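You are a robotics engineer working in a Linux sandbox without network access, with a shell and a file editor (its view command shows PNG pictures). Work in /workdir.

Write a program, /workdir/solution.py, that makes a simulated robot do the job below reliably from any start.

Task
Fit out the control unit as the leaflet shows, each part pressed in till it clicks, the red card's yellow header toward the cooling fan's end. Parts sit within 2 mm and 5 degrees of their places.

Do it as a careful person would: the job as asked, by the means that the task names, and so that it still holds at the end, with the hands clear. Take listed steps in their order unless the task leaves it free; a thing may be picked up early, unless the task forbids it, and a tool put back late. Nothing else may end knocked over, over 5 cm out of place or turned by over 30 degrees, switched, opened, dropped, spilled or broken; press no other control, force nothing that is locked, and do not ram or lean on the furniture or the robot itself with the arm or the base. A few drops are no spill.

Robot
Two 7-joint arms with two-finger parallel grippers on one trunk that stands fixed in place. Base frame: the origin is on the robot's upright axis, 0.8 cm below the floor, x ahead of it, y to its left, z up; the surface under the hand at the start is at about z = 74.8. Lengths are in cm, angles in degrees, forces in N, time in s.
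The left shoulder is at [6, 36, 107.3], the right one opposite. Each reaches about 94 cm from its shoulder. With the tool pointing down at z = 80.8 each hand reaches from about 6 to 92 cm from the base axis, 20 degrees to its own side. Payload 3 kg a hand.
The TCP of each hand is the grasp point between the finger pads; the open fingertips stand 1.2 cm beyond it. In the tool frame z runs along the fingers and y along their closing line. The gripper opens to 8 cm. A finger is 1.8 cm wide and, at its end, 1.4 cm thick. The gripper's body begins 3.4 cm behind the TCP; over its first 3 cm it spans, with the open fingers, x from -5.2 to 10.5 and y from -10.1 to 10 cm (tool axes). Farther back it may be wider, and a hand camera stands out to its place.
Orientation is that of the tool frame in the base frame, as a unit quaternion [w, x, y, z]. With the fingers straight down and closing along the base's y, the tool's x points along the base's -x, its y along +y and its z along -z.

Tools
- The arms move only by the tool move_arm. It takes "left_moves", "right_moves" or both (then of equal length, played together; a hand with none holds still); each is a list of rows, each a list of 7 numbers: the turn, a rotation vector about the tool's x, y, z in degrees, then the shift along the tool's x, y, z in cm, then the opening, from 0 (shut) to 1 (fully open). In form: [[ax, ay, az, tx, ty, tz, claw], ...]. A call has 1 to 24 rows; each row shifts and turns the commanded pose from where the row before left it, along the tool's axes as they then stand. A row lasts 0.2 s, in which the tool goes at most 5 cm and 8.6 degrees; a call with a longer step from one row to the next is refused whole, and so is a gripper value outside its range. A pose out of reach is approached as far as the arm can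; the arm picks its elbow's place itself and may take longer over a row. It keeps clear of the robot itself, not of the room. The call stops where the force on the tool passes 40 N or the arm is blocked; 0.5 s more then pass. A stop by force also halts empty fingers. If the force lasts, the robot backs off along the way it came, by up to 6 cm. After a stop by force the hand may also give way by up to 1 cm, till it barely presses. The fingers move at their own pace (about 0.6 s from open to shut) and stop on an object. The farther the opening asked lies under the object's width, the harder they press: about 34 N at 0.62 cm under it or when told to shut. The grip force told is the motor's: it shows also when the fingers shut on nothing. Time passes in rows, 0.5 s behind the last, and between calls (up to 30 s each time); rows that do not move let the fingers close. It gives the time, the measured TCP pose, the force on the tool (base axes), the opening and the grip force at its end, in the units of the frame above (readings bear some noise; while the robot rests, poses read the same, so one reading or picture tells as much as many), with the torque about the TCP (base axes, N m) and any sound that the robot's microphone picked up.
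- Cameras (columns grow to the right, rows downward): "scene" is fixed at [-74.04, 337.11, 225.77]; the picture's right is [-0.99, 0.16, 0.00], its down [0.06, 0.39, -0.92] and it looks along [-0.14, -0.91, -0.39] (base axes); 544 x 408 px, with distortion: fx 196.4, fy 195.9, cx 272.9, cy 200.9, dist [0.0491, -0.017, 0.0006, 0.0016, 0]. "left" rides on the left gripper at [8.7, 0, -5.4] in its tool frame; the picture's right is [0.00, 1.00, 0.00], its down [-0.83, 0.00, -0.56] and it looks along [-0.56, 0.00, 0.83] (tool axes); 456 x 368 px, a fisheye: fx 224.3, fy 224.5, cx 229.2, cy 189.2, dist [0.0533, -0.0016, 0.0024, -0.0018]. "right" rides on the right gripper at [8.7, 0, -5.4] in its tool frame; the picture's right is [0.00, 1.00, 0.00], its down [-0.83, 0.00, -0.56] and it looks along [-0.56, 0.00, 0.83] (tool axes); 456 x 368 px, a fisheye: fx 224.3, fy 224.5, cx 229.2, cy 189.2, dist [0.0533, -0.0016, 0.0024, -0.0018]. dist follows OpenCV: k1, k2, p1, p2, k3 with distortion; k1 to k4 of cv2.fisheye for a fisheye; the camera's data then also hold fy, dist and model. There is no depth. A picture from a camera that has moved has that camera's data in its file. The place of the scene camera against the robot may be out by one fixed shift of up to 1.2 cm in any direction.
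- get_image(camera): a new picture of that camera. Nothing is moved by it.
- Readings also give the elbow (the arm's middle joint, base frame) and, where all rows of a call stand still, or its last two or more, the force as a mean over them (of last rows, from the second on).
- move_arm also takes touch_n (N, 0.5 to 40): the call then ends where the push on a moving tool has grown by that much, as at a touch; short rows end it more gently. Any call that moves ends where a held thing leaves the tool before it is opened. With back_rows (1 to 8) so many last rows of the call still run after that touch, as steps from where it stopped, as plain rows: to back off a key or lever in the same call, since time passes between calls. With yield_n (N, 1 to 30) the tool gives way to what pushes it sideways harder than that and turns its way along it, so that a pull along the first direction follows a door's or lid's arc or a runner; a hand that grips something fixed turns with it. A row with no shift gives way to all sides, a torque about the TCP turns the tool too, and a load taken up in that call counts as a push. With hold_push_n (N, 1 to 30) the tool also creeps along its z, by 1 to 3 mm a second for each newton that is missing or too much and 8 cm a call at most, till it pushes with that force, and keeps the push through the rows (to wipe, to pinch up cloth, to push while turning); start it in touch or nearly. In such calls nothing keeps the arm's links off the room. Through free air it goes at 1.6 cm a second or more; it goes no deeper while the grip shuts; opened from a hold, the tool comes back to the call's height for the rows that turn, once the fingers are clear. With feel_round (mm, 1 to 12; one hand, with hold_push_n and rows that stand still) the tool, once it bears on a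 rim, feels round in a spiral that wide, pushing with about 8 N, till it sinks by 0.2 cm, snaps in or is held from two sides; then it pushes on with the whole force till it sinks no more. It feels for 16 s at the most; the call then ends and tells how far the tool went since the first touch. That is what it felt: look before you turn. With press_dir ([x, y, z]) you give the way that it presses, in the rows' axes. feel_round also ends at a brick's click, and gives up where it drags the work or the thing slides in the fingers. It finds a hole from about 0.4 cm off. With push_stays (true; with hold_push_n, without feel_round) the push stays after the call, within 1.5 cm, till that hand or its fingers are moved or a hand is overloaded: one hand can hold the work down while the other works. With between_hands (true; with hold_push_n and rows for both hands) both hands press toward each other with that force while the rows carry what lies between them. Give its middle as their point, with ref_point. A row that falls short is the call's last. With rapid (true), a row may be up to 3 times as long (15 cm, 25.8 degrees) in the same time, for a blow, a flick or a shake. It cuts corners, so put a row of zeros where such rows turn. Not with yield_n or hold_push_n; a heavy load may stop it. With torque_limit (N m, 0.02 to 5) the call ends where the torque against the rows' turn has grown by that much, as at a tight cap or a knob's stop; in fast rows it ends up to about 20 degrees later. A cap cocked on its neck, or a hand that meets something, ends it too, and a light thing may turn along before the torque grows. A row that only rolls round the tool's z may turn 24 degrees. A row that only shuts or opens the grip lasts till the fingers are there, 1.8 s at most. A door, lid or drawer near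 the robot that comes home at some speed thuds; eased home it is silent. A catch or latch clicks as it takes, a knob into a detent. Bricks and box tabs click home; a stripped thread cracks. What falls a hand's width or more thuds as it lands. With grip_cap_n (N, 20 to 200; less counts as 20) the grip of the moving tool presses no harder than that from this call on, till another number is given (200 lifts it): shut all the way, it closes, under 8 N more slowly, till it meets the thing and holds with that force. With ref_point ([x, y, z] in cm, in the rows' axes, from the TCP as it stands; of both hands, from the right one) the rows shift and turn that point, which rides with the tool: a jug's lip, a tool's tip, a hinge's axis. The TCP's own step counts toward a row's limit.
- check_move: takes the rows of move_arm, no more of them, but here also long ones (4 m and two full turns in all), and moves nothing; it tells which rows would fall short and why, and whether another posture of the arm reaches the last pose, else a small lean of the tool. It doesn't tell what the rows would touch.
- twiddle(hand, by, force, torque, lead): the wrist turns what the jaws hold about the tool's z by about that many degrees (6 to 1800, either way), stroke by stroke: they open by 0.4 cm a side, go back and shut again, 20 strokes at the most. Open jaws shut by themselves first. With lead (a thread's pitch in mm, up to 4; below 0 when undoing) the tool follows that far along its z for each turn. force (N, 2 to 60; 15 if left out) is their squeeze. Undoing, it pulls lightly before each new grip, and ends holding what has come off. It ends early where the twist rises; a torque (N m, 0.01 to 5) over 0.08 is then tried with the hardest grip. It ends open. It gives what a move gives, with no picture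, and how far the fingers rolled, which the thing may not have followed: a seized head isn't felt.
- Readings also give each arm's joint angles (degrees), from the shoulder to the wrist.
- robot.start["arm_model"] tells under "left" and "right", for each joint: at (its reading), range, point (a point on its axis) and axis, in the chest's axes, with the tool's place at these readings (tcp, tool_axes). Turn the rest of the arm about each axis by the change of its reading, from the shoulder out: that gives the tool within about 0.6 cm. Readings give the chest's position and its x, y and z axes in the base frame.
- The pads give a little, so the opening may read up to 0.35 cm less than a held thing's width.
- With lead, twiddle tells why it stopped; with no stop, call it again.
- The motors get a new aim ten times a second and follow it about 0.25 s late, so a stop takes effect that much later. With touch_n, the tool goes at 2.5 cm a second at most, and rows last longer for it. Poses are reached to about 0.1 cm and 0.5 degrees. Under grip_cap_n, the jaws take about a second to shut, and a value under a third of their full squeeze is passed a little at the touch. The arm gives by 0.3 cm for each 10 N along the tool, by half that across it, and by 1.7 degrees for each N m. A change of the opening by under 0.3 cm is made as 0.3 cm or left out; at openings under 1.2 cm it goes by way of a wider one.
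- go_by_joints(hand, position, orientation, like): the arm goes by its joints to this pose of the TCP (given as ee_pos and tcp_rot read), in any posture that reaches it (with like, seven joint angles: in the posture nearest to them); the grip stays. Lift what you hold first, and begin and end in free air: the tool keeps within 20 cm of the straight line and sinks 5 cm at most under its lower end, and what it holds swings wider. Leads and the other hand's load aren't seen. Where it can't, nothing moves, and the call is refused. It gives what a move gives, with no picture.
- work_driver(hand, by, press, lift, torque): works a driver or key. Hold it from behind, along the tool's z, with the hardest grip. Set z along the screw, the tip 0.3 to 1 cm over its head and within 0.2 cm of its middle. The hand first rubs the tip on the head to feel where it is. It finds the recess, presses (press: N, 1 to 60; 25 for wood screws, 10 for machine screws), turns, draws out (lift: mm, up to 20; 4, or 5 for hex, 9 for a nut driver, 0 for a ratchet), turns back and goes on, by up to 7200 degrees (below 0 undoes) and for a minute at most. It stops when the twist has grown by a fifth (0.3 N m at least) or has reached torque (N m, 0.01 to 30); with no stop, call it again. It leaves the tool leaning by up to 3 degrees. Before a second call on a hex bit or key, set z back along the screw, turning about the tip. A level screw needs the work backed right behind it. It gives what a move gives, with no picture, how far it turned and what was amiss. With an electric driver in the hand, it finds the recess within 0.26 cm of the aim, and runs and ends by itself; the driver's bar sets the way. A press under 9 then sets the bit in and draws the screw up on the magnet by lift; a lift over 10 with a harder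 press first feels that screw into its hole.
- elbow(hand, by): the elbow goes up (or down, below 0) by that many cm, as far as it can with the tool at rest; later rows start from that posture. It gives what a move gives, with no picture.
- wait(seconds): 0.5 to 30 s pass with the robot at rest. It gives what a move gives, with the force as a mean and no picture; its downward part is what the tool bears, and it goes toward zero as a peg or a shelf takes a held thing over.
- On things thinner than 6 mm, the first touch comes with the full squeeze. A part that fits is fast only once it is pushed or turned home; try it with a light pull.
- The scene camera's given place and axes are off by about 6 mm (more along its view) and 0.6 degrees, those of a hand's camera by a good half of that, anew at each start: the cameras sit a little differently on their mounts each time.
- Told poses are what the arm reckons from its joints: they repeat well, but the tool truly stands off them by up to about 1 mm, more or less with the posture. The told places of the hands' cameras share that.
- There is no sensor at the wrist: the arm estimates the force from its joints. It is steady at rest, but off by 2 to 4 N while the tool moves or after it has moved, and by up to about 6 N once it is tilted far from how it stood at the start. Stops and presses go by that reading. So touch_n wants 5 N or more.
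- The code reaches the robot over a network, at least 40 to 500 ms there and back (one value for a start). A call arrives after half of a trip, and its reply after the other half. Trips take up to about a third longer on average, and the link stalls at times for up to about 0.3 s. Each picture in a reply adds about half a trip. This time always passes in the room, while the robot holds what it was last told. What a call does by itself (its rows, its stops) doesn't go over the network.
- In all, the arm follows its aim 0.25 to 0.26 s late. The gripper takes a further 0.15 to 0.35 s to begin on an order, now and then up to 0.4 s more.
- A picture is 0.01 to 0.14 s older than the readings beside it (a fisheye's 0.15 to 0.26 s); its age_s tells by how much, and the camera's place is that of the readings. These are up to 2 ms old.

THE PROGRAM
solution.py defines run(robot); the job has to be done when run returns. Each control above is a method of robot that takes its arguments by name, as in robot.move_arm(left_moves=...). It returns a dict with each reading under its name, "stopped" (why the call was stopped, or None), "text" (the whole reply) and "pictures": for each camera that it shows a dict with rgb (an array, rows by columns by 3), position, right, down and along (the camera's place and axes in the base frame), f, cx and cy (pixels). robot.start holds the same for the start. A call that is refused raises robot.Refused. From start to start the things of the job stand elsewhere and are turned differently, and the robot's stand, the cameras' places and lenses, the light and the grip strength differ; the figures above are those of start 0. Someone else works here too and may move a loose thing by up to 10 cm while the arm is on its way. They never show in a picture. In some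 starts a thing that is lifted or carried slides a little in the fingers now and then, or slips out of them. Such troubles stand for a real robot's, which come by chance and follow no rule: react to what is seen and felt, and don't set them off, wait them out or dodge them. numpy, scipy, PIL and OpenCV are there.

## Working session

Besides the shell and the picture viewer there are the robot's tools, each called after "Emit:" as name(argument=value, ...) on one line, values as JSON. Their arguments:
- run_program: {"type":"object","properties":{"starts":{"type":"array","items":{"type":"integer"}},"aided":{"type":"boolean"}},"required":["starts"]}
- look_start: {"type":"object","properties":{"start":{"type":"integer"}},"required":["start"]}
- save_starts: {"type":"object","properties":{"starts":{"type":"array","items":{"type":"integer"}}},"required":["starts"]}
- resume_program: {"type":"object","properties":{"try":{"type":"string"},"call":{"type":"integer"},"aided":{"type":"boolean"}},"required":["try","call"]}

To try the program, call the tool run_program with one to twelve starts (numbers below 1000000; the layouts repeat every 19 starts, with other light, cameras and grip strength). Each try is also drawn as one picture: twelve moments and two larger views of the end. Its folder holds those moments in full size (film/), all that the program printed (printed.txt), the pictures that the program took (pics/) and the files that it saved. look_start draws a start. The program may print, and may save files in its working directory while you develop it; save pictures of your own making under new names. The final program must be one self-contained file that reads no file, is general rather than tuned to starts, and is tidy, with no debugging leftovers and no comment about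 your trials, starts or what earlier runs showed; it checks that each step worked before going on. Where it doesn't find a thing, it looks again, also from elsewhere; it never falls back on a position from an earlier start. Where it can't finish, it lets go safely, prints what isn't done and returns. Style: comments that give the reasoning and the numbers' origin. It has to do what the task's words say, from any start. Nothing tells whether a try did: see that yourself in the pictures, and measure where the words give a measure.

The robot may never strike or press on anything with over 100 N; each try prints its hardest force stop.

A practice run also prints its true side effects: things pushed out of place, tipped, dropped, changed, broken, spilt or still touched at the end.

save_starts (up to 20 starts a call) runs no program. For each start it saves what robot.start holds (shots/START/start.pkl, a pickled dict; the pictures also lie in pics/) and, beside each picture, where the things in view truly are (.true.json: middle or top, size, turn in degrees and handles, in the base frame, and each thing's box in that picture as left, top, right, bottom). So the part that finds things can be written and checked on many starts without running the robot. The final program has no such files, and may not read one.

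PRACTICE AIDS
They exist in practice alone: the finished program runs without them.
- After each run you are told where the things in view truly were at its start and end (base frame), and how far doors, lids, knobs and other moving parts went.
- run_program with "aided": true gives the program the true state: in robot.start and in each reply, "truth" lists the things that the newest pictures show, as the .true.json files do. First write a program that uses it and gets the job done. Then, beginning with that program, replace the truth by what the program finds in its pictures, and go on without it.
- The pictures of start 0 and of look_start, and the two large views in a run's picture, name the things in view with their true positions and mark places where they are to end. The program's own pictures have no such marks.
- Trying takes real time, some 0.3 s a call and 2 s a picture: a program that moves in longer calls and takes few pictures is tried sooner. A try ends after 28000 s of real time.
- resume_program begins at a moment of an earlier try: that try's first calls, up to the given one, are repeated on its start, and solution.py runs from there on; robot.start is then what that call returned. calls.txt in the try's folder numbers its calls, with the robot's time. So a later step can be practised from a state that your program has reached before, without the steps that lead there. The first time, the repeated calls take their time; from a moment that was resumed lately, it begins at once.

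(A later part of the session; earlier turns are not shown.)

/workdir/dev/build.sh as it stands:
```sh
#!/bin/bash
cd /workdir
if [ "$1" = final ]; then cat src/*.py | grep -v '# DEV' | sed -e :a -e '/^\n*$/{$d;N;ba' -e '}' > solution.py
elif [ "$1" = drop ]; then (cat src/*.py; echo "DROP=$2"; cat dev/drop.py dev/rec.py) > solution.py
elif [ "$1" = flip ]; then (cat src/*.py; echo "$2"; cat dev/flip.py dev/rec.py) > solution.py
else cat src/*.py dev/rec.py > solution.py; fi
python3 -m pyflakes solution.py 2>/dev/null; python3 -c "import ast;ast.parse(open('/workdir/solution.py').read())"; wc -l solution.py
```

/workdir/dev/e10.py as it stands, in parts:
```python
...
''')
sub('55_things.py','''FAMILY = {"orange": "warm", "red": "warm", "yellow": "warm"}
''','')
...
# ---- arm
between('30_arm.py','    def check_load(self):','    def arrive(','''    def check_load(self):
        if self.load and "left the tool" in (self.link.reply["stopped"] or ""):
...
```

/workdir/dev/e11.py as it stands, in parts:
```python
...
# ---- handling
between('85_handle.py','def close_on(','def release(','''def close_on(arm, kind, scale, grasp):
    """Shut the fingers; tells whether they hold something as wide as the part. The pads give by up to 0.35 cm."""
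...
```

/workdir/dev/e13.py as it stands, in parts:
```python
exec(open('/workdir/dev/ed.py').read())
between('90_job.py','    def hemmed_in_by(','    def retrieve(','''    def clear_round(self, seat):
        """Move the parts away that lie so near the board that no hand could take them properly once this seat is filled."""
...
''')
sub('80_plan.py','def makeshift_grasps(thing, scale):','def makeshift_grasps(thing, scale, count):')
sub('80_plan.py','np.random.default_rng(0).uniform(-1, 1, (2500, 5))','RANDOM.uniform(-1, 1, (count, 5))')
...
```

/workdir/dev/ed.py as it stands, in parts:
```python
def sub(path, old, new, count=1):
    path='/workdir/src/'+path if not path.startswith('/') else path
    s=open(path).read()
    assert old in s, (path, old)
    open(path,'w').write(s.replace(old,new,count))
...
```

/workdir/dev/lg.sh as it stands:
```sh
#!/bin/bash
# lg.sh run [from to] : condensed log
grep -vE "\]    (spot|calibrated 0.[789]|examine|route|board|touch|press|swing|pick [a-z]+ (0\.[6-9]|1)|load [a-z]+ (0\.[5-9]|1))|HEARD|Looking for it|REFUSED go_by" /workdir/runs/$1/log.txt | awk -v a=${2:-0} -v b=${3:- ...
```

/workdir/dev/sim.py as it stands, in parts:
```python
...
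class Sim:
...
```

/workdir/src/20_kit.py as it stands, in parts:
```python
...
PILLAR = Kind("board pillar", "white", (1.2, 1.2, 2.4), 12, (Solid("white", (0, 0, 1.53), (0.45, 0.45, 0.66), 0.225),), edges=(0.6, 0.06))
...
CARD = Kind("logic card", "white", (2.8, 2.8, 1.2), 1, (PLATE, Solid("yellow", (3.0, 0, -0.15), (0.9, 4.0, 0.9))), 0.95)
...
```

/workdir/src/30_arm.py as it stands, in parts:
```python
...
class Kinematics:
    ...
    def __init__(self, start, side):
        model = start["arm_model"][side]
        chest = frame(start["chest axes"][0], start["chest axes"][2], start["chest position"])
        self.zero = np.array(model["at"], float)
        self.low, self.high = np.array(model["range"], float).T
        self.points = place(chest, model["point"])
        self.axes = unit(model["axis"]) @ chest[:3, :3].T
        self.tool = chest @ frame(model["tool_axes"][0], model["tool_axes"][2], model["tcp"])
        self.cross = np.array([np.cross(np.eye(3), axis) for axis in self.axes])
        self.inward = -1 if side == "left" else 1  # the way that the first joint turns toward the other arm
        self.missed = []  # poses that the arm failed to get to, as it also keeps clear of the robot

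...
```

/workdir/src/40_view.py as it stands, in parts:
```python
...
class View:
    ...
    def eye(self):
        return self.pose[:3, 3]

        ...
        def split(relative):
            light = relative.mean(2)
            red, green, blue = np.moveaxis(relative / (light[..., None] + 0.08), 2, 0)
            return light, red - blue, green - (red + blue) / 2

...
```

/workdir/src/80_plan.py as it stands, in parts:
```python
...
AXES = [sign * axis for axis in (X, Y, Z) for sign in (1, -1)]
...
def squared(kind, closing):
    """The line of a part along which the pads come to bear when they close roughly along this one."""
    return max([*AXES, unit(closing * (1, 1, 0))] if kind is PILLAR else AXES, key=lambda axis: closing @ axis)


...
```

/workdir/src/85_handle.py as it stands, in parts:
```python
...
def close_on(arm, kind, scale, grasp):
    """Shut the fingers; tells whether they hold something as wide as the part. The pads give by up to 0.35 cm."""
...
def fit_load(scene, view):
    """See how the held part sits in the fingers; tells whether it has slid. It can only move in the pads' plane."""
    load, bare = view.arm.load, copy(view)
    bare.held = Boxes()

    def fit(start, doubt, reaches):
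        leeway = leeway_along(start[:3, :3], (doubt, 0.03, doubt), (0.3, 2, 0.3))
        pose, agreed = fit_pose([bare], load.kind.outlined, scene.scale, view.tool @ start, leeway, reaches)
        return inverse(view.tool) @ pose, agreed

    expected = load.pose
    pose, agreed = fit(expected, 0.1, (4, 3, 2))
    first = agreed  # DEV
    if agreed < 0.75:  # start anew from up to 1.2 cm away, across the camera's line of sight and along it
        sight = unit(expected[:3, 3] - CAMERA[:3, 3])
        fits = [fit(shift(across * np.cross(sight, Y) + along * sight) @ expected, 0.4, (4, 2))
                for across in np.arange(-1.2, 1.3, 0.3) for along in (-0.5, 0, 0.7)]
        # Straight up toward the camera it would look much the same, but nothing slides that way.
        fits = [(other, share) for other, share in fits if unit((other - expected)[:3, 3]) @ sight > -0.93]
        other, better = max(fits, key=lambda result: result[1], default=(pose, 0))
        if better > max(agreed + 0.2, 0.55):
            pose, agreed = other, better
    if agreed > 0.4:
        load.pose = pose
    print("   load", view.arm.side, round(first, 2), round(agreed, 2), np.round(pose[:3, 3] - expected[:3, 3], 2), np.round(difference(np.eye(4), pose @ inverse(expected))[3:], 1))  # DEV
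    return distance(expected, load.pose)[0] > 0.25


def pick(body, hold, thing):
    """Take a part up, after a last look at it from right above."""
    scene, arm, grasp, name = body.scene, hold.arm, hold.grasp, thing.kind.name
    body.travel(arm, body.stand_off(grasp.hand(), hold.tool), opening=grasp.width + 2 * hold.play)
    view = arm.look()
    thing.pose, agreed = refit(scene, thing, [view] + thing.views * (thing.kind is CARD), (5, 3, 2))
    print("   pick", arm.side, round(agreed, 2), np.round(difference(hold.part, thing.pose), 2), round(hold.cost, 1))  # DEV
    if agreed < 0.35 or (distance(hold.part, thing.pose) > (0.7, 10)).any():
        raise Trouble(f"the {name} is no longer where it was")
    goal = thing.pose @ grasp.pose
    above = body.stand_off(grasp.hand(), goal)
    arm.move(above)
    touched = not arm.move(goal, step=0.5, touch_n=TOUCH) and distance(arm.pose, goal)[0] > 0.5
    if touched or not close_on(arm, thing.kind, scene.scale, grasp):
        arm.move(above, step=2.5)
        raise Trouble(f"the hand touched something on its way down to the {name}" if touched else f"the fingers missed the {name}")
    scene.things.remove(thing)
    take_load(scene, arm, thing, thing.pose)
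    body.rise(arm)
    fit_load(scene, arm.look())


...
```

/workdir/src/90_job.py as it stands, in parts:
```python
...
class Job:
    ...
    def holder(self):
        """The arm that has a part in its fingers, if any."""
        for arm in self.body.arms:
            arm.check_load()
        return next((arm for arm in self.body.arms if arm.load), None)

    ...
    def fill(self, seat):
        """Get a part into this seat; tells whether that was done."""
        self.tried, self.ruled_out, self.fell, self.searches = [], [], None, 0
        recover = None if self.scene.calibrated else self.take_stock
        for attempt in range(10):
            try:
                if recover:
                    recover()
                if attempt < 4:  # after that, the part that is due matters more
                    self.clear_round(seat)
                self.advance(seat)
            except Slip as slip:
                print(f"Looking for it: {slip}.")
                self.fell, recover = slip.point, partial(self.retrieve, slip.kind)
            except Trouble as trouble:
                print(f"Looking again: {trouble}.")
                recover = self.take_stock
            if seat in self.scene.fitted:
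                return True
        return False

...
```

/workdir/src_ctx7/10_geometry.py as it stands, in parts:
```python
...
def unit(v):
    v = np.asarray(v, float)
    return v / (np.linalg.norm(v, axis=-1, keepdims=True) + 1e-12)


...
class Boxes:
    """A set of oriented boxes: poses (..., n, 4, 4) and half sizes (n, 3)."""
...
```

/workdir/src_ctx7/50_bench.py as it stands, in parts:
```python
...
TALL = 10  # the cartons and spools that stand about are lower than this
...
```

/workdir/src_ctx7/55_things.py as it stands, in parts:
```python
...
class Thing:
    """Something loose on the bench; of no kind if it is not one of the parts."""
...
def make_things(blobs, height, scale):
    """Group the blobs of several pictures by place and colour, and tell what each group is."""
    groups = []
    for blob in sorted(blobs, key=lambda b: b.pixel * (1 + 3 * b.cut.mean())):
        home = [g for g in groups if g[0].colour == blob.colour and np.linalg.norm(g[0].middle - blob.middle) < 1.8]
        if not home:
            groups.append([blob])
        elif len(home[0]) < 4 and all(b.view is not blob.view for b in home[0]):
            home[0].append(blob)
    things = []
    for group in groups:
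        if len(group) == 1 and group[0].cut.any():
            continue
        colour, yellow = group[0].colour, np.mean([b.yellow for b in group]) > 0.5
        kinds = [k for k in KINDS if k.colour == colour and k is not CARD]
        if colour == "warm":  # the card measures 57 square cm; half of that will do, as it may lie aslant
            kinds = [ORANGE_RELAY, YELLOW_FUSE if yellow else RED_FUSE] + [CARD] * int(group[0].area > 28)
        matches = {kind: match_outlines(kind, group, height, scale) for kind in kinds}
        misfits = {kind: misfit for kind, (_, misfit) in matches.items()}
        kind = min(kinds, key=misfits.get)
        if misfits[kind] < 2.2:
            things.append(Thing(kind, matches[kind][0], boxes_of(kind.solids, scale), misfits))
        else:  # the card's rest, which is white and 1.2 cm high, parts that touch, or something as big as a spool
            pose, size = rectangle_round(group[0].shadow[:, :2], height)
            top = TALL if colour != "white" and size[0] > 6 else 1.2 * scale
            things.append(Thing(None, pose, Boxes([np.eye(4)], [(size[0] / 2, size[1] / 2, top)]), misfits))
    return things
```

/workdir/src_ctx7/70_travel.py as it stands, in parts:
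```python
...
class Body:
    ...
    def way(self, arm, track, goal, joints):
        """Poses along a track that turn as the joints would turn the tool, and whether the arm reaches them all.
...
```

Emit:
run_program(starts=[75,158,160,161,162,163,164,165,166,167])

```text
start 75: the program ran to its end; ended at 1645 s after 751 calls; force stops 0; side effects: none; picture: runs/026_start75/film.png
truly, at the start (base frame, cm): control chassis middle [68.6, -11.7, 76.7], turned -96.0 degrees; plug-in relay middle [84.0, -10.8, 75.6], turned -142.0 degrees; plug-in relay middle [73.1, 16.0, 75.6], turned -141.0 degrees; plug-in relay middle [56.6, 17.3, 75.6], turned -33.0 degrees; cartridge fuse middle [80.3, 7.5, 75.1], turned -126.0 degrees; cartridge fuse middle [62.4, 20.6, 75.1], turned -2.0 degrees; cartridge fuse middle [65.9, 31.3, 75.1], turned -38.0 degrees; three-way terminal block middle [54.4, -11.5, 75.3], turned -25.0 degrees; five-way terminal block middle [52.6, -4.9, 75.3], turned -38.0 degrees; two-way terminal block middle [87.8, 16.0, 75.3], turned 131.0 degrees; four-way terminal block middle [53.8, 3.4, 75.3], turned 118.0 degrees; encoder module middle [77.5, -52.9, 75.3], turned -105.0 degrees; cooling fan middle [49.5, -22.2, 75.3], turned -70.0 degrees; board pillar middle [59.5, 10.7, 75.1], turned -166.0 degrees; board pillar middle [72.0, 8.2, 75.1], turned 129.0 degrees; board pillar middle [69.6, -35.2, 75.1], turned 129.0 degrees
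truly, at the end (base frame, cm): control chassis middle [68.6, -11.7, 76.7], turned -96.0 degrees; plug-in relay middle [75.5, -9.3, 78.3], turned 84.0 degrees; plug-in relay middle [76.0, -4.5, 78.3], turned 84.0 degrees; plug-in relay middle [76.7, 0.3, 78.4], turned 84.0 degrees; cartridge fuse middle [70.1, 1.5, 77.8], turned 84.0 degrees; cartridge fuse middle [69.7, -2.2, 77.8], turned 83.0 degrees; cartridge fuse middle [69.2, -5.9, 77.8], turned 84.0 degrees; three-way terminal block middle [62.7, 0.8, 77.7], turned -97.0 degrees; five-way terminal block middle [61.9, -6.6, 77.7], turned -96.0 degrees; two-way terminal block middle [61.1, -14.0, 77.7], turned -96.0 degrees; four-way terminal block middle [60.2, -21.4, 77.7], turned -96.0 degrees; encoder module middle [74.9, -14.6, 78.6], turned -97.0 degrees; cooling fan middle [73.7, -23.0, 79.2], turned -96.0 degrees; board pillar middle [65.4, -22.0, 77.8], turned 144.0 degrees; board pillar middle [66.5, -12.5, 77.8], turned -36.0 degrees; board pillar middle [69.0, -22.4, 77.8], turned -8.0 degrees
[751] All parts are fitted.
[751] cpu 122 time 1644.8

start 158: the program ran to its end; ended at 1642 s after 696 calls; force stops 0; side effects: none; picture: runs/026_start158/film.png
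truly, at the start (base frame, cm): control chassis middle [58.3, 1.9, 75.7], turned -99.0 degrees; plug-in relay middle [62.6, 39.7, 74.7], turned 114.0 degrees; plug-in relay middle [65.8, 24.9, 74.7], turned -99.0 degrees; plug-in relay middle [72.3, 20.2, 74.7], turned -97.0 degrees; cartridge fuse middle [78.6, 34.9, 74.2], turned -166.0 degrees; cartridge fuse middle [59.1, 28.4, 74.2], turned 82.0 degrees; cartridge fuse middle [40.3, 16.4, 74.2], turned 21.0 degrees; three-way terminal block middle [66.5, 32.1, 74.4], turned 14.0 degrees; five-way terminal block middle [42.2, -15.2, 74.4], turned -82.0 degrees; two-way terminal block middle [45.5, 38.1, 74.4], turned 139.0 degrees; four-way terminal block middle [50.1, 25.5, 74.4], turned 127.0 degrees; encoder module middle [60.3, -18.5, 74.4], turned -138.0 degrees; cooling fan middle [55.7, -31.9, 74.4], turned -165.0 degrees; board pillar middle [48.9, -17.2, 74.2], turned 61.0 degrees; board pillar middle [36.9, -26.8, 74.2], turned 78.0 degrees; board pillar middle [45.4, 16.0, 74.2], turned -123.0 degrees
truly, at the end (base frame, cm): control chassis middle [58.3, 1.9, 75.7], turned -99.0 degrees; plug-in relay middle [66.5, 13.2, 77.3], turned 82.0 degrees; plug-in relay middle [65.8, 8.6, 77.4], turned 82.0 degrees; plug-in relay middle [65.1, 3.9, 77.3], turned 82.0 degrees; cartridge fuse middle [60.3, 14.6, 76.8], turned 81.0 degrees; cartridge fuse middle [59.7, 11.1, 76.8], turned 81.0 degrees; cartridge fuse middle [59.2, 7.5, 76.8], turned -98.0 degrees; three-way terminal block middle [53.1, 14.2, 76.7], turned -99.0 degrees; five-way terminal block middle [52.0, 7.0, 76.7], turned -98.0 degrees; two-way terminal block middle [50.9, -0.1, 76.7], turned -99.0 degrees; four-way terminal block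 middle [49.8, -7.3, 76.7], turned -99.0 degrees; encoder module middle [64.3, -1.2, 77.5], turned 81.0 degrees; cooling fan middle [62.9, -9.3, 78.2], turned 171.0 degrees; board pillar middle [56.2, 1.1, 76.9], turned 142.0 degrees; board pillar middle [59.7, 0.6, 76.9], turned 172.0 degrees; board pillar middle [54.8, -8.1, 76.9], turned 141.0 degrees
[696] All parts are fitted.
[696] cpu 97 time 1641.7

start 160: the program ran to its end; ended at 1420 s after 696 calls; force stops 0; side effects: none; picture: runs/026_start160/film.png
truly, at the start (base frame, cm): control chassis middle [53.7, 18.0, 76.3], turned -80.0 degrees; plug-in relay middle [45.9, 41.2, 75.4], turned -150.0 degrees; plug-in relay middle [42.4, 47.9, 75.4], turned -44.0 degrees; plug-in relay middle [37.2, 37.3, 75.4], turned -68.0 degrees; cartridge fuse middle [71.3, 48.5, 74.9], turned -32.0 degrees; cartridge fuse middle [53.2, 52.2, 74.9], turned 31.0 degrees; cartridge fuse middle [65.9, 58.1, 74.9], turned -4.0 degrees; three-way terminal block middle [38.9, 15.6, 75.1], turned -47.0 degrees; five-way terminal block middle [33.0, 30.0, 75.1], turned 75.0 degrees; two-way terminal block middle [55.1, 37.9, 75.1], turned 72.0 degrees; four-way terminal block middle [43.9, 55.1, 75.1], turned 57.0 degrees; encoder module middle [62.0, -22.0, 75.1], turned 81.0 degrees; cooling fan middle [69.3, 11.7, 75.1], turned 131.0 degrees; board pillar middle [42.1, -1.9, 74.9], turned 60.0 degrees; board pillar middle [35.4, 1.4, 74.9], turned 2.0 degrees; board pillar middle [46.4, -12.5, 74.9], turned -123.0 degrees
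truly, at the end (base frame, cm): control chassis middle [53.7, 18.0, 76.3], turned -80.0 degrees; cartridge fuse middle [51.5, 30.1, 77.4], turned 100.0 degrees; cartridge fuse middle [52.1, 26.7, 77.4], turned 100.0 degrees; cartridge fuse middle [52.7, 23.3, 77.4], turned 100.0 degrees; three-way terminal block middle [45.2, 27.5, 77.3], turned -80.0 degrees; five-way terminal block middle [46.4, 20.7, 77.3], turned -80.0 degrees; two-way terminal block middle [47.6, 13.9, 77.3], turned -80.0 degrees; four-way terminal block middle [48.8, 7.2, 77.3], turned -80.0 degrees; encoder module middle [60.0, 17.1, 78.1], turned -79.0 degrees; cooling fan middle [61.2, 9.4, 78.7], turned 10.0 degrees; board pillar middle [52.0, 16.7, 77.4], turned 160.0 degrees; board pillar middle [55.3, 17.3, 77.4], turned -142.0 degrees; board pillar middle [53.5, 8.0, 77.4], turned 160.0 degrees; board pillar middle [56.8, 8.6, 77.4], turned -170.0 degrees; logic card middle [54.4, 12.6, 79.1], turned -80.0 degrees; ear plug tub middle [51.7, -86.6, 76.9], turned -82.0 degrees
[696] All parts are fitted.
[696] cpu 75 time 1419.8

start 161: the program ran to its end; ended at 1408 s after 661 calls; force stops 0; side effects: none; picture: runs/026_start161/film.png
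truly, at the start (base frame, cm): control chassis middle [59.7, -4.3, 76.9], turned 81.0 degrees; plug-in relay middle [82.1, 23.4, 76.0], turned 144.0 degrees; plug-in relay middle [73.1, 34.6, 76.0], turned 3.0 degrees; plug-in relay middle [74.9, 14.9, 76.0], turned 167.0 degrees; cartridge fuse middle [41.9, 17.7, 75.6], turned 137.0 degrees; cartridge fuse middle [39.4, 12.7, 75.6], turned -68.0 degrees; cartridge fuse middle [67.0, 18.6, 75.6], turned 32.0 degrees; three-way terminal block middle [47.4, -0.9, 75.7], turned -170.0 degrees; five-way terminal block middle [38.9, -5.6, 75.7], turned -164.0 degrees; two-way terminal block middle [58.4, 30.7, 75.7], turned 78.0 degrees; four-way terminal block middle [61.5, 20.4, 75.7], turned 101.0 degrees; encoder module middle [43.1, -21.8, 75.7], turned -2.0 degrees; cooling fan middle [33.1, -27.5, 75.7], turned -100.0 degrees; board pillar middle [37.4, -16.5, 75.6], turned -3.0 degrees; board pillar middle [48.9, -24.8, 75.6], turned 91.0 degrees; board pillar middle [69.3, -42.1, 75.6], turned -63.0 degrees
truly, at the end (base frame, cm): control chassis middle [59.6, -4.3, 76.9], turned 81.0 degrees; plug-in relay middle [53.4, -6.2, 78.4], turned 81.0 degrees; plug-in relay middle [52.8, -10.4, 78.5], turned 82.0 degrees; plug-in relay middle [52.1, -14.6, 78.4], turned 82.0 degrees; cartridge fuse middle [57.8, -15.9, 77.9], turned 81.0 degrees; cartridge fuse middle [58.4, -12.6, 77.9], turned -99.0 degrees; cartridge fuse middle [58.8, -9.4, 77.9], turned 81.0 degrees; three-way terminal block middle [64.4, -15.5, 77.8], turned 81.0 degrees; five-way terminal block middle [65.4, -9.0, 77.8], turned -98.0 degrees; two-way terminal block middle [66.4, -2.5, 77.8], turned 81.0 degrees; four-way terminal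 block middle [67.4, 4.0, 77.8], turned 81.0 degrees; encoder module middle [54.2, -1.5, 78.6], turned 82.0 degrees; cooling fan middle [55.5, 5.9, 79.1], turned -99.0 degrees; board pillar middle [61.5, -3.6, 78.0], turned -38.0 degrees; board pillar middle [62.8, 4.7, 78.0], turned -42.0 degrees; board pillar middle [58.4, -3.1, 78.0], turned -7.0 degrees
[661] All parts are fitted.
[661] cpu 93 time 1408.0

start 162: the program ran to its end; ended at 1662 s after 832 calls; force stops 0; side effects: none; picture: runs/026_start162/film.png
truly, at the start (base frame, cm): control chassis middle [68.4, 14.2, 75.2], turned -89.0 degrees; plug-in relay middle [86.9, 31.8, 74.2], turned -14.0 degrees; plug-in relay middle [75.9, 33.0, 74.2], turned 88.0 degrees; plug-in relay middle [62.9, 60.4, 74.2], turned 11.0 degrees; cartridge fuse middle [82.7, 9.3, 73.8], turned -94.0 degrees; cartridge fuse middle [72.8, 40.9, 73.8], turned 58.0 degrees; cartridge fuse middle [52.2, 46.7, 73.8], turned -77.0 degrees; three-way terminal block middle [50.0, 17.8, 74.0], turned 5.0 degrees; five-way terminal block middle [48.1, -0.7, 74.0], turned -82.0 degrees; two-way terminal block middle [65.5, 37.4, 74.0], turned 39.0 degrees; four-way terminal block middle [54.9, 18.4, 74.0], turned -160.0 degrees; encoder module middle [89.9, -22.9, 74.0], turned 90.0 degrees; cooling fan middle [77.8, -12.9, 74.0], turned 76.0 degrees; board pillar middle [49.7, 30.0, 73.8], turned -37.0 degrees; board pillar middle [55.0, 12.9, 73.8], turned 116.0 degrees; board pillar middle [47.9, 10.5, 73.8], turned 98.0 degrees
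truly, at the end (base frame, cm): control chassis middle [68.3, 14.2, 75.2], turned -89.0 degrees; plug-in relay middle [74.2, 25.8, 76.8], turned 92.0 degrees; plug-in relay middle [74.1, 21.5, 76.8], turned 91.0 degrees; plug-in relay middle [74.2, 17.2, 76.7], turned 91.0 degrees; cartridge fuse middle [68.1, 26.2, 76.2], turned 91.0 degrees; cartridge fuse middle [68.2, 22.8, 76.2], turned 91.0 degrees; cartridge fuse middle [68.3, 19.5, 76.2], turned 91.0 degrees; three-way terminal block middle [61.6, 24.6, 76.1], turned -90.0 degrees; five-way terminal block middle [61.7, 17.9, 76.1], turned 91.0 degrees; two-way terminal block middle [61.9, 11.2, 76.1], turned -89.0 degrees; four-way terminal block middle [62.0, 4.5, 76.1], turned -89.0 degrees; encoder module middle [74.3, 12.3, 77.0], turned -90.0 degrees; cooling fan middle [74.2, 4.7, 77.5], turned -179.0 degrees; board pillar middle [69.8, 13.3, 76.3], turned 1.0 degrees; board pillar middle [66.7, 4.6, 76.3], turned 27.0 degrees; board pillar middle [69.9, 4.6, 76.3], turned 174.0 degrees
[832] All parts are fitted.
[832] cpu 100 time 1662.1

start 163: the program ran to its end; ended at 1572 s after 742 calls; force stops 0; side effects: none; picture: runs/026_start163/film.png
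truly, at the start (base frame, cm): control chassis middle [59.5, -2.6, 75.8], turned -71.0 degrees; plug-in relay middle [62.4, 30.9, 74.7], turned 40.0 degrees; plug-in relay middle [60.2, 46.7, 74.7], turned 129.0 degrees; plug-in relay middle [63.1, 24.3, 74.7], turned 172.0 degrees; cartridge fuse middle [38.9, 1.8, 74.2], turned 136.0 degrees; cartridge fuse middle [40.8, 14.7, 74.2], turned 107.0 degrees; cartridge fuse middle [39.8, 35.8, 74.2], turned 98.0 degrees; three-way terminal block middle [68.7, 30.5, 74.4], turned 81.0 degrees; five-way terminal block middle [37.0, 8.0, 74.4], turned -103.0 degrees; two-way terminal block middle [43.1, 28.9, 74.4], turned 22.0 degrees; four-way terminal block middle [51.1, 27.3, 74.4], turned -29.0 degrees; encoder module middle [53.9, -35.3, 74.4], turned -14.0 degrees; cooling fan middle [38.2, -14.0, 74.5], turned 16.0 degrees; board pillar middle [46.0, 34.0, 74.3], turned -81.0 degrees; board pillar middle [34.7, -4.0, 74.3], turned -35.0 degrees; board pillar middle [41.7, 21.2, 74.3], turned 132.0 degrees
truly, at the end (base frame, cm): control chassis middle [59.5, -2.6, 75.8], turned -71.0 degrees; plug-in relay middle [64.7, 2.6, 77.5], turned -71.0 degrees; plug-in relay middle [63.1, 7.1, 77.5], turned 109.0 degrees; plug-in relay middle [61.6, 11.7, 77.5], turned 110.0 degrees; cartridge fuse middle [55.2, 10.0, 76.9], turned 109.0 degrees; cartridge fuse middle [56.4, 6.4, 76.9], turned -71.0 degrees; cartridge fuse middle [57.6, 2.9, 76.9], turned 109.0 degrees; three-way terminal block middle [48.8, 6.1, 76.8], turned 109.0 degrees; five-way terminal block middle [51.3, -1.0, 76.8], turned 109.0 degrees; two-way terminal block middle [53.8, -8.0, 76.8], turned -70.0 degrees; four-way terminal block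 middle [56.2, -15.0, 76.8], turned 109.0 degrees; encoder module middle [66.5, -2.4, 77.7], turned -71.0 degrees; cooling fan middle [69.1, -10.6, 78.3], turned 109.0 degrees; board pillar middle [58.0, -4.3, 77.0], turned 175.0 degrees; board pillar middle [61.1, -13.3, 77.0], turned 169.0 degrees; board pillar middle [64.6, -12.1, 77.0], turned 13.0 degrees
[742] All parts are fitted.
[742] cpu 106 time 1572.3

start 164: the program ran to its end; ended at 1555 s after 718 calls; force stops 0; side effects: none; picture: runs/026_start164/film.png
truly, at the start (base frame, cm): control chassis middle [62.7, 0.3, 76.2], turned 111.0 degrees; plug-in relay middle [63.8, 40.4, 75.2], turned -90.0 degrees; plug-in relay middle [54.8, 20.7, 75.2], turned 155.0 degrees; plug-in relay middle [43.3, 24.6, 75.2], turned -147.0 degrees; cartridge fuse middle [42.9, 29.8, 74.8], turned 169.0 degrees; cartridge fuse middle [84.7, 28.7, 74.8], turned 13.0 degrees; cartridge fuse middle [44.0, 17.0, 74.8], turned 92.0 degrees; three-way terminal block middle [58.0, 31.8, 75.0], turned 25.0 degrees; five-way terminal block middle [42.9, -8.2, 75.0], turned 153.0 degrees; two-way terminal block middle [54.0, 30.1, 75.0], turned 0.0 degrees; four-way terminal block middle [68.9, 23.6, 75.0], turned 16.0 degrees; encoder module middle [71.2, -19.7, 75.0], turned -95.0 degrees; cooling fan middle [47.7, -35.6, 75.0], turned -77.0 degrees; board pillar middle [39.8, -28.2, 74.8], turned 5.0 degrees; board pillar middle [42.0, 5.7, 74.8], turned -120.0 degrees; board pillar middle [49.1, -24.3, 74.8], turned -91.0 degrees
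truly, at the end (base frame, cm): control chassis middle [62.5, 0.3, 76.2], turned 111.0 degrees; plug-in relay middle [61.0, -12.9, 77.8], turned 110.0 degrees; plug-in relay middle [59.4, -8.7, 77.8], turned 110.0 degrees; plug-in relay middle [57.9, -4.6, 77.8], turned -69.0 degrees; cartridge fuse middle [66.8, -11.1, 77.3], turned -69.0 degrees; cartridge fuse middle [65.6, -8.0, 77.2], turned -69.0 degrees; cartridge fuse middle [64.4, -4.7, 77.3], turned 111.0 degrees; three-way terminal block middle [72.5, -7.4, 77.2], turned -69.0 degrees; five-way terminal block middle [70.1, -1.1, 77.2], turned 111.0 degrees; two-way terminal block middle [67.7, 5.3, 77.2], turned 110.0 degrees; four-way terminal block middle [65.3, 11.7, 77.2], turned -70.0 degrees; encoder module middle [56.1, 0.0, 78.0], turned -69.0 degrees; cooling fan middle [53.6, 7.3, 78.5], turned 111.0 degrees; board pillar middle [60.8, 0.7, 77.3], turned 20.0 degrees; board pillar middle [63.9, 1.8, 77.3], turned 171.0 degrees; board pillar middle [57.7, 8.9, 77.3], turned 21.0 degrees
[718] All parts are fitted.
[718] cpu 114 time 1554.7

start 165: the program ran to its end; ended at 1689 s after 746 calls; force stops 0; side effects: none; picture: runs/026_start165/film.png
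truly, at the start (base frame, cm): control chassis middle [54.7, 12.8, 76.5], turned -78.0 degrees; plug-in relay middle [40.2, 34.0, 75.5], turned -112.0 degrees; plug-in relay middle [37.6, 26.9, 75.5], turned -16.0 degrees; plug-in relay middle [69.0, 21.8, 75.5], turned 170.0 degrees; cartridge fuse middle [52.8, 43.7, 75.0], turned -43.0 degrees; cartridge fuse middle [53.6, 32.4, 75.0], turned -161.0 degrees; cartridge fuse middle [31.0, 20.7, 75.0], turned -58.0 degrees; three-way terminal block middle [64.9, 33.8, 75.1], turned -113.0 degrees; five-way terminal block middle [41.6, -1.4, 75.1], turned 19.0 degrees; two-way terminal block middle [42.7, 9.7, 75.1], turned -47.0 degrees; four-way terminal block middle [57.6, 37.0, 75.1], turned 81.0 degrees; encoder module middle [54.3, -6.4, 75.1], turned -118.0 degrees; cooling fan middle [62.3, -23.8, 75.2], turned 142.0 degrees; board pillar middle [49.1, -13.3, 75.0], turned -54.0 degrees; board pillar middle [32.0, 15.5, 75.0], turned 152.0 degrees; board pillar middle [34.7, 6.3, 75.0], turned -11.0 degrees
truly, at the end (base frame, cm): control chassis middle [54.7, 12.8, 76.5], turned -78.0 degrees; plug-in relay middle [60.3, 17.2, 78.2], turned -78.0 degrees; plug-in relay middle [59.3, 21.7, 78.2], turned -78.0 degrees; plug-in relay middle [58.4, 26.3, 78.1], turned 103.0 degrees; cartridge fuse middle [52.0, 25.5, 77.6], turned 102.0 degrees; cartridge fuse middle [52.7, 21.9, 77.6], turned 104.0 degrees; cartridge fuse middle [53.5, 18.4, 77.6], turned -78.0 degrees; three-way terminal block middle [45.4, 22.5, 77.5], turned -78.0 degrees; five-way terminal block middle [46.9, 15.3, 77.5], turned -78.0 degrees; two-way terminal block middle [48.4, 8.2, 77.5], turned 102.0 degrees; four-way terminal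 block middle [50.0, 1.1, 77.5], turned -78.0 degrees; encoder module middle [61.4, 12.1, 78.3], turned 102.0 degrees; cooling fan middle [63.0, 3.9, 79.0], turned 12.0 degrees; board pillar middle [53.0, 11.3, 77.7], turned 162.0 degrees; board pillar middle [58.4, 2.9, 77.7], turned 12.0 degrees; board pillar middle [56.4, 12.1, 77.7], turned -167.0 degrees
[746] All parts are fitted.
[746] cpu 109 time 1688.9

start 166: the program ran to its end; ended at 1546 s after 668 calls; force stops 0; side effects: none; picture: runs/026_start166/film.png
truly, at the start (base frame, cm): control chassis middle [48.4, 21.7, 76.8], turned -89.0 degrees; plug-in relay middle [47.9, 43.2, 75.8], turned -59.0 degrees; plug-in relay middle [55.9, 47.8, 75.8], turned 69.0 degrees; plug-in relay middle [54.1, 57.5, 75.8], turned -37.0 degrees; cartridge fuse middle [69.4, 21.5, 75.4], turned 106.0 degrees; cartridge fuse middle [38.6, 55.1, 75.4], turned -97.0 degrees; cartridge fuse middle [39.7, 43.2, 75.4], turned 116.0 degrees; three-way terminal block middle [63.0, 24.6, 75.6], turned 86.0 degrees; five-way terminal block middle [32.5, 40.2, 75.6], turned 93.0 degrees; two-way terminal block middle [65.5, 38.2, 75.6], turned 138.0 degrees; four-way terminal block middle [48.4, -0.3, 75.6], turned -26.0 degrees; encoder module middle [65.0, -8.0, 75.6], turned -33.0 degrees; cooling fan middle [77.5, 6.4, 75.6], turned -37.0 degrees; board pillar middle [70.7, 1.1, 75.4], turned 134.0 degrees; board pillar middle [65.2, -2.3, 75.4], turned -174.0 degrees; board pillar middle [34.8, 9.4, 75.4], turned -85.0 degrees
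truly, at the end (base frame, cm): control chassis middle [48.4, 21.7, 76.8], turned -89.0 degrees; two-way terminal block middle [41.7, 18.7, 77.8], turned -90.0 degrees; four-way terminal block middle [41.8, 11.7, 77.8], turned 90.0 degrees; cooling fan middle [54.5, 11.9, 79.2], turned 1.0 degrees; board pillar middle [46.6, 11.8, 77.9], turned 151.0 degrees; board pillar middle [50.0, 11.8, 77.9], turned -173.0 degrees; logic card middle [48.3, 16.3, 79.6], turned -89.0 degrees; ear plug tub middle [47.1, -84.0, 77.4], turned -85.0 degrees; leaflet middle [82.6, 41.4, 88.2], turned -85.0 degrees; lens cleaner bottle middle [55.4, -87.3, 78.4], turned -85.0 degrees; barrier cream bottle middle [47.8, -92.0, 79.4], turned -85.0 degrees; pocket torch middle [56.1, -95.3, 78.8], turned -85.0 degrees
[668] All parts are fitted.
[668] cpu 74 time 1545.3

start 167: the program ran to its end; ended at 1524 s after 746 calls; force stops 0; side effects: none; picture: runs/026_start167/film.png
truly, at the start (base frame, cm): control chassis middle [49.3, 16.7, 77.1], turned 103.0 degrees; plug-in relay middle [66.3, 30.1, 76.1], turned 9.0 degrees; plug-in relay middle [62.0, 37.2, 76.1], turned 140.0 degrees; plug-in relay middle [31.4, 34.1, 76.1], turned 62.0 degrees; cartridge fuse middle [54.7, 38.2, 75.6], turned 141.0 degrees; cartridge fuse middle [33.5, 48.8, 75.6], turned 163.0 degrees; cartridge fuse middle [64.9, 13.9, 75.6], turned -172.0 degrees; three-way terminal block middle [58.2, 48.5, 75.7], turned -100.0 degrees; five-way terminal block middle [38.7, 41.3, 75.7], turned 141.0 degrees; two-way terminal block middle [34.2, -1.7, 75.7], turned -104.0 degrees; four-way terminal block middle [48.5, 39.0, 75.7], turned -163.0 degrees; encoder module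 middle [62.9, -23.2, 75.7], turned 126.0 degrees; cooling fan middle [59.2, -7.1, 75.8], turned 64.0 degrees; board pillar middle [32.4, 22.0, 75.6], turned 30.0 degrees; board pillar middle [50.0, -3.8, 75.6], turned -38.0 degrees; board pillar middle [67.7, 1.6, 75.6], turned -110.0 degrees
truly, at the end (base frame, cm): control chassis middle [49.3, 16.7, 77.1], turned 103.0 degrees; cartridge fuse middle [52.2, 3.5, 78.3], turned 104.0 degrees; three-way terminal block middle [59.1, 6.7, 78.2], turned -77.0 degrees; four-way terminal block middle [54.1, 28.9, 78.2], turned -77.0 degrees; cooling fan middle [40.6, 25.8, 79.7], turned 103.0 degrees; board pillar middle [48.9, 27.7, 78.3], turned 168.0 degrees; board pillar middle [45.3, 26.9, 78.3], turned -163.0 degrees; logic card middle [48.2, 22.5, 80.1], turned 103.0 degrees; screw carton middle [78.8, 74.1, 78.3], turned -88.0 degrees; leaflet middle [77.9, 33.9, 88.5], turned -85.0 degrees; ear plug tub middle [49.1, -90.7, 77.6], turned -81.0 degrees; lens cleaner bottle middle [57.6, -93.4, 78.7], turned -81.0 degrees
[746] All parts are fitted.
[746] cpu 90 time 1524.1
```

```bash
cd /workdir; for s in 75 158 160 161 162 163 164 165 166 167; do echo -n "== $s: "; dev/lg.sh 026_start$s | sed 's/\(ok|\)\+/./g; s/\[[0-9]*\] All parts.*//'; done; cat sim/a.out sim/b.out
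```

```text
== 75: .[147] SLIP|.[292] load left 0.45 0.45 [0.13 -0.04 0.09] [-0. -0.9 -0.2]|.[389] load right 0.15 0.66 [0.16 0. 0.8 ] [-0. 1. 0.]|[393] load right 0.36 0.64 [-0.15 0. -0.51] [0. -0.1 -0. ]|.[498] load left 0.35 0.35 [0.05 0.01 0.05] [-0. -0.1 0. ]|.
== 158: .[381] load left 0.4 0.4 [0.02 0.01 -0.03] [-0. -1.4 0. ]|.[526] SLIP|.
== 160: .[181] SLIP|.[289] load right 0.33 1.0 [0.31 0.01 0.19] [0. 0.1 -0. ]|.[325] load right 0.0 0.78 [0.49 0. 0.33] [-0. -1.6 0. ]|.[537] load right 0.41 0.88 [-0.01 0.01 0.41] [-0. -4.2 0.1]|.
== 161: .[402] load right 0.44 0.44 [-0.01 -0.01 -0.05] [-0. 0.3 0. ]|.[438] load right 0.46 0.46 [-0. -0. -0.03] [-0. 0.2 -0. ]|.
== 162: [111] SLIP|.[596] SLIP|[609] locate pillar [66.3 3.5 75.4] 0.9|[624] located [66.22 3.26 75.89] [0.02 -0.01 1. ] 0.89|.
== 163: [77] SLIP|.[380] close_on 0.0 1.26|[382] the fingers missed the pillar.|[418] load left 0.45 0.45 [-0.03 0. -0.06] [0. -0.3 -0. ]|.[522] load right 0.25 0.25 [-0.03 -0. -0.04] [0. 0.2 -0. ]|.[585] SLIP|.[699] load left 0.45 1.0 [0.13 0.03 0.43] [-0. -0.1 0. ]|.
== 164: .[392] load left 0.3 0.3 [-0.02 0. -0.05] [0. -0.3 -0. ]|.[453] pick left 0.0 [0. 0. 0. -0. 0. 0.] 0.0|[453] the pillar is no longer where it was.|.[535] load left 0.25 0.25 [-0.04 0. -0.05] [0. 0.3 0. ]|.
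== 165: [77] close_on 0.0 2.91|[79] the fingers missed the orange relay.|.[490] load right 0.35 0.35 [-0.05 0. -0.1 ] [0. -0.6 -0. ]|.[560] load left 0.23 0.23 [-0.01 -0. -0.02] [-0. -0.1 0. ]|.
== 166: .
== 167: .[374] SLIP|.[515] load right 0.45 0.45 [-0.01 0. -0.08] [0. -1.5 -0. ]|.[613] SLIP|.[734] load right 0.21 1.0 [-0.07 0.03 0.39] [-0. 0.7 0. ]|.
1504 ok 1018 159s slip slip moved slip slip | {'the board is no longer where it was': 1}
1508 ok 964 139s slip | {'the hand touched something on its way down to the encoder module': 3}
1515 ok 727 165s moved slip | {'the board is no longer where it was': 1}
1516 ok 893 248s moved moved | {'the right hand could not take the 2-way terminal block over': 1}
1517 ok 753 132s slip slip | 
1518 ok 860 261s moved moved slip slip slip | 
1519 FAIL 1 1498 312s slip moved moved COLLISION COLLISION COLLISION COLLISION | {'the hand touched something on its way down to the logic card': 1, 'the board is no longer where it was': 1, 'the left hand was stopped on its way': 4, 'no logic card is in sight': 6}
```

```bash
cd /workdir && grep -nE "SIM|again|logic|locate" sim/1519.txt | cut -d: -f2- | cut -c1-100 | head -40; echo; grep -B6 "again" sim/1508.txt | cut -c1-100; grep -B6 "again" sim/1516.txt | cut -c1-100; cat dev/simwhy.py
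```

```text
[181] SIM slip board pillar [35.74 10.55 73.88]
[204]    examine logic card [ 0.42 -0.08] 0.62 1.0
[207]    examine logic card [-0.25  0.43] 0.63 0.98
[215] Looking again: the hand touched something on its way down to the logic card.
[240] SIM moved chassis
[240]    examine logic card [ 0.43 -0.11] 0.45 1.0
[243]    examine logic card [-0.26  0.43] 0.55 1.0
[262] SIM moved orange relay
[301] Looking again: the board is no longer where it was.
[700]    examine logic card [ 0.41 -0.68] 0.55 1.0
[703]    examine logic card [ 0.41 -0.68] 0.55 0.98
[705] SIM COLLISION thing left_moves [ 36.3  -26.22  82.71]
[705] Looking again: the left hand was stopped on its way.
[729]    examine logic card [nan nan] 1.23 0.06
[735]    examine logic card [ 0.41 -0.67] 0.55 1.0
[739]    examine logic card [ 0.41 -0.67] 0.55 0.98
[740] SIM COLLISION thing left_moves [ 36.2  -26.73  85.17]
[740] Looking again: the left hand was stopped on its way.
[764]    examine logic card [nan nan] 1.23 0.07
[770]    examine logic card [ 0.42 -0.67] 0.55 1.0
[774]    examine logic card [ 0.42 -0.67] 0.55 0.98
[775] SIM COLLISION thing left_moves [ 36.14 -26.74  85.1 ]
[775] Looking again: the left hand was stopped on its way.
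[799]    examine logic card [ 0.01 -0.04] 1.23 0.04
[835]    locate logic card [ 70.1 -57.8  73.5] 0.74
[850]    located [ 72.56 -56.92  73.03] [ 0.   -0.13 -0.99] 0.15
[850]    locate logic card [ 70.9 -46.2  73.5] 0.73
[866]    located [ 73.06 -46.41  72.28] [ 0.04 -0.04 -1.  ] 0.12
[866] Looking again: no logic card is in sight.
[923]    locate logic card [51.7  7.4 76.3] 0.82
[942]    located [51.17  6.59 76.84] [-0.68 -0.73  0.07] 0.18
[942]    locate logic card [48.9  7.  76.3] 0.49
[960]    located [51.2   6.55 75.  ] [-0.95 -0.3   0.06] 0.22
[960] Looking again: no logic card is in sight.
[1017]    locate logic card [51.7  7.  76.3] 0.25
[1036]    located [51.84  5.77 76.31] [-0.19 -0.98 -0.09] 0.19
[1036]    locate logic card [54.1  6.2 79.1] 0.17
[1054]    located [51.32  6.43 76.47] [0.03 0.87 0.5 ] 0.3
[1054] Looking again: no logic card is in sight.
[1108]    locate logic card [ 71.6 -45.9  75.9] 0.62

[191] The orange relay is in.
[194]    examine encoder module [nan nan nan  0.] 0.28 1.0
[197]    examine encoder module [nan  0. nan  0.] 0.31 1.0
[200]    examine encoder module [nan  0.  0.  0.] 0.48 1.0
[205]    examine encoder module [0.35 0.   0.   0.  ] 0.54 1.0
[209]    pick right 1.0 [ 0.   -0.01 -0.    0.21 -0.   -0.  ] 0.0
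[212] Looking again: the hand touched something on its way down to the encoder module.
[233]    spot 1.58 117 1.0292548281738068
[236]    examine encoder module [0.36  nan  nan  nan] 0.22 0.97
[239]    examine encoder module [ 0.36   nan   nan -0.  ] 0.37 0.99
[242]    pick right 1.0 [ 0.   -0.01  0.    0.09  0.   -0.  ] 0.0
[245] Looking again: the hand touched something on its way down to the encoder module.
[266]    spot 1.61 117 1.0292548281738068
[269]    examine encoder module [0.33  nan  nan  nan] 0.24 0.92
[272]    examine encoder module [0.33  nan 0.    nan] 0.36 0.94
[276]    pick right 1.0 [ 0.    0.   -0.    0.16  0.   -0.  ] 0.0
[279] Looking again: the hand touched something on its way down to the encoder module.
[777]    examine 2-way terminal block [ 0.97 -0.65] 0.26 0.97
[780]    examine 2-way terminal block [ 0.97 -0.65] 0.19 0.97
[783]    pick left 0.95 [-0.    0.   -0.01 -0.   -0.3  -0.  ] 0.6
[789]    load left 0.45 0.75 [-0.91  0.    0.82] [-0.   2.3  0. ]
[789]    route left right False 3.7 1188.6
[794]    close_on 0.0 1.51
[797] Looking again: the right hand could not take the 2-way terminal block over.
import sys; A=sys.argv[1:]; sys.argv=['x']
exec(open('/workdir/dev/sim.py').read())
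simulate(int(A[0]),int(A[1])); sc=job.scene
for side,a in sim.arms.items():
    H=hand_boxes(a['open']).at(a['pose']); F=sim.fixed(); O=F+sim.loose([a['held'][0]] if a['held'] else [])
    G=np.array([[H[i:i+1].gap(O[j:j+1]) for j in range(len(O.halves))] for i in range(11)]); i,j=np.unravel_index(G.argmin(),G.shape)
    print(side,a['pose'][:3,3],'hand box',i,'gap',G.min().round(2),'with',j,O.poses[j,:3,3],O.halves[j],'believed',H[i:i+1].gap(sc.obstacles()).round(2))
    if G.min()<.5: print([(t.kind and t.kind.name,t.pose[:3,3].round(1),t.boxes.halves[0]) for t in sc.things if np.linalg.norm(t.pose[:2,3]-O.poses[j,:2,3])<9])
a,b=sim.arms.values(); print('hands',hand_boxes(a['open']).at(a['pose']).gap(hand_boxes(b['open']).at(b['pose'])),'leaf',sim.leaf[:3,3],sim.leaf[:3,1],sc.clutter.poses[0,:3,3],sc.clutter.poses[0,:3,1],sc.clutter.halves[0])
```

```bash
cd /workdir && pkill -f dev/sim.py; python3 dev/simwhy.py 1519 705 > /tmp/a.txt 2>&1 & 
cd /workdir; cat > dev/simtouch.py <<'E'
import sys; A=sys.argv[1:]; sys.argv=['x']
exec(open('/workdir/dev/sim.py').read())
_r=Sim.reply
def reply(s,stopped=None,heard=None):
    if stopped and s.n>=int(A[1]): raise KeyboardInterrupt
    return _r(s,stopped,heard)
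Sim.reply=reply
exec(open('/workdir/dev/simwhy.py').read().split('\n',2)[2].replace(',int(A[1]))',')'))
E
python3 dev/simtouch.py 1508 209; python3 dev/simtouch.py 1519 208; wait; cat /tmp/a.txt
```

```text
left [ 54.    58.01 103.99] hand box 0 gap 3.0 with 0 [49.35  7.16 74.51] [15.44  9.78  0.82] believed 3.0
right [ 74.88 -14.56  76.08] hand box 9 gap -0.01 with 23 [ 88.21 -22.26  77.19] [3.5 3.5 3.5] believed 0.97
[('board pillar', array([ 82.5, -17.9,  74.3]), array([0.62, 0.62, 1.24])), (None, array([ 88.3, -22.2,  73.7]), array([ 3.21,  3.  , 10.  ]))]
hands 3.0 leaf [61.11 26.25 73.69] [-0.3   0.95  0.  ] [72.27 29.77 79.47] [-0.29  0.96  0.  ] [ 7.5  21.63 21.  ]
left [ 67.88 -13.68  76.44] hand box 1 gap -0.03 with 19 [81.22  8.45 85.66] [ 0.15 21.   15.  ] believed 0.84
[]
right [ 54.01 -58.   104.01] hand box 0 gap 3.0 with 0 [50.89  0.7  74.08] [14.46  9.16  0.77] believed 3.0
hands 3.0 leaf [73.08 10.93 73.3 ] [0.29 0.96 0.  ] [84.6   8.56 79.08] [0.28 0.96 0.  ] [ 7.5  20.88 21.  ]
left [ 36.3  -26.22  82.71] hand box 4 gap 0.08 with 43 [ 35.8  -27.34  78.61] [5.3  2.51 0.13] believed 0.08
[('logic card', array([ 36.2, -26.7,  78.6]), array([1.35, 1.35, 0.58]))]
right [ 54.   -57.99 104.01] hand box 0 gap 3.0 with 0 [46.83 -3.03 74.08] [14.46  9.16  0.77] believed 3.0
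hands 3.0 leaf [73.08 10.93 73.3 ] [0.29 0.96 0.  ] [84.78  9.45 79.08] [0.31 0.95 0.  ] [ 7.5  19.75 21.  ]
```

```bash
cd /workdir && python3 - <<'E'
exec(open('dev/ed.py').read())
sub('85_handle.py','''        # Straight up toward the camera it would look much the same, but nothing slides that way.
        fits = [(other, share) for other, share in fits if unit((other - expected)[:3, 3]) @ sight > -0.93]''','''        # Shifted right along that line it looks much the same, so such a fit proves nothing.
        fits = [(other, share) for other, share in fits if abs(unit((other - expected)[:3, 3]) @ sight) < 0.93]''')
sub('80_plan.py','''    return max([*AXES, unit(closing * (1, 1, 0))] if kind is PILLAR else AXES, key=lambda axis: closing @ axis)''','''    lines = [*AXES, unit(closing * (1, 1, 0))] if kind is PILLAR else AXES[2:] if kind is CARD else AXES  # no card stands on end
    return max(lines, key=lambda line: closing @ line)''')
sub('55_things.py','''            top = TALL if colour != "white" and size[0] > 6 else 1.2 * scale
            things.append(Thing(None, pose, Boxes([np.eye(4)], [(size[0] / 2, size[1] / 2, top)]), misfits))''','''            top, flange = (TALL, 1.0) if colour != "white" and size[0] > 6 else (1.2 * scale, 0.0)
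            things.append(Thing(None, pose, Boxes([np.eye(4)], [(size[0] / 2 + flange, size[1] / 2 + flange, top)]), misfits))''')
sub('30_arm.py',"        self.missed = []  # poses that the arm failed to get to, as it also keeps clear of the robot","        self.missed = []  # poses that the arm lately failed to get to; they count as strained")
sub('85_handle.py','''    if touched or not close_on(''','''    if touched:
        arm.kinematics.missed.append(goal)
    if touched or not close_on(''')
sub('90_job.py','''        recover = None if self.scene.calibrated''','''        for arm in self.body.arms:
            arm.kinematics.missed.clear()
        recover = None if self.scene.calibrated''')
E
(nohup python3 dev/sim.py 1519 1520 510 511 512 513 514 515 1521 1522 1523 1524 1525 1526 1527 1528 1529 1530 > sim/b.out 2>&1 &); dev/build.sh drop 0.3
```

```text
2307 solution.py
```

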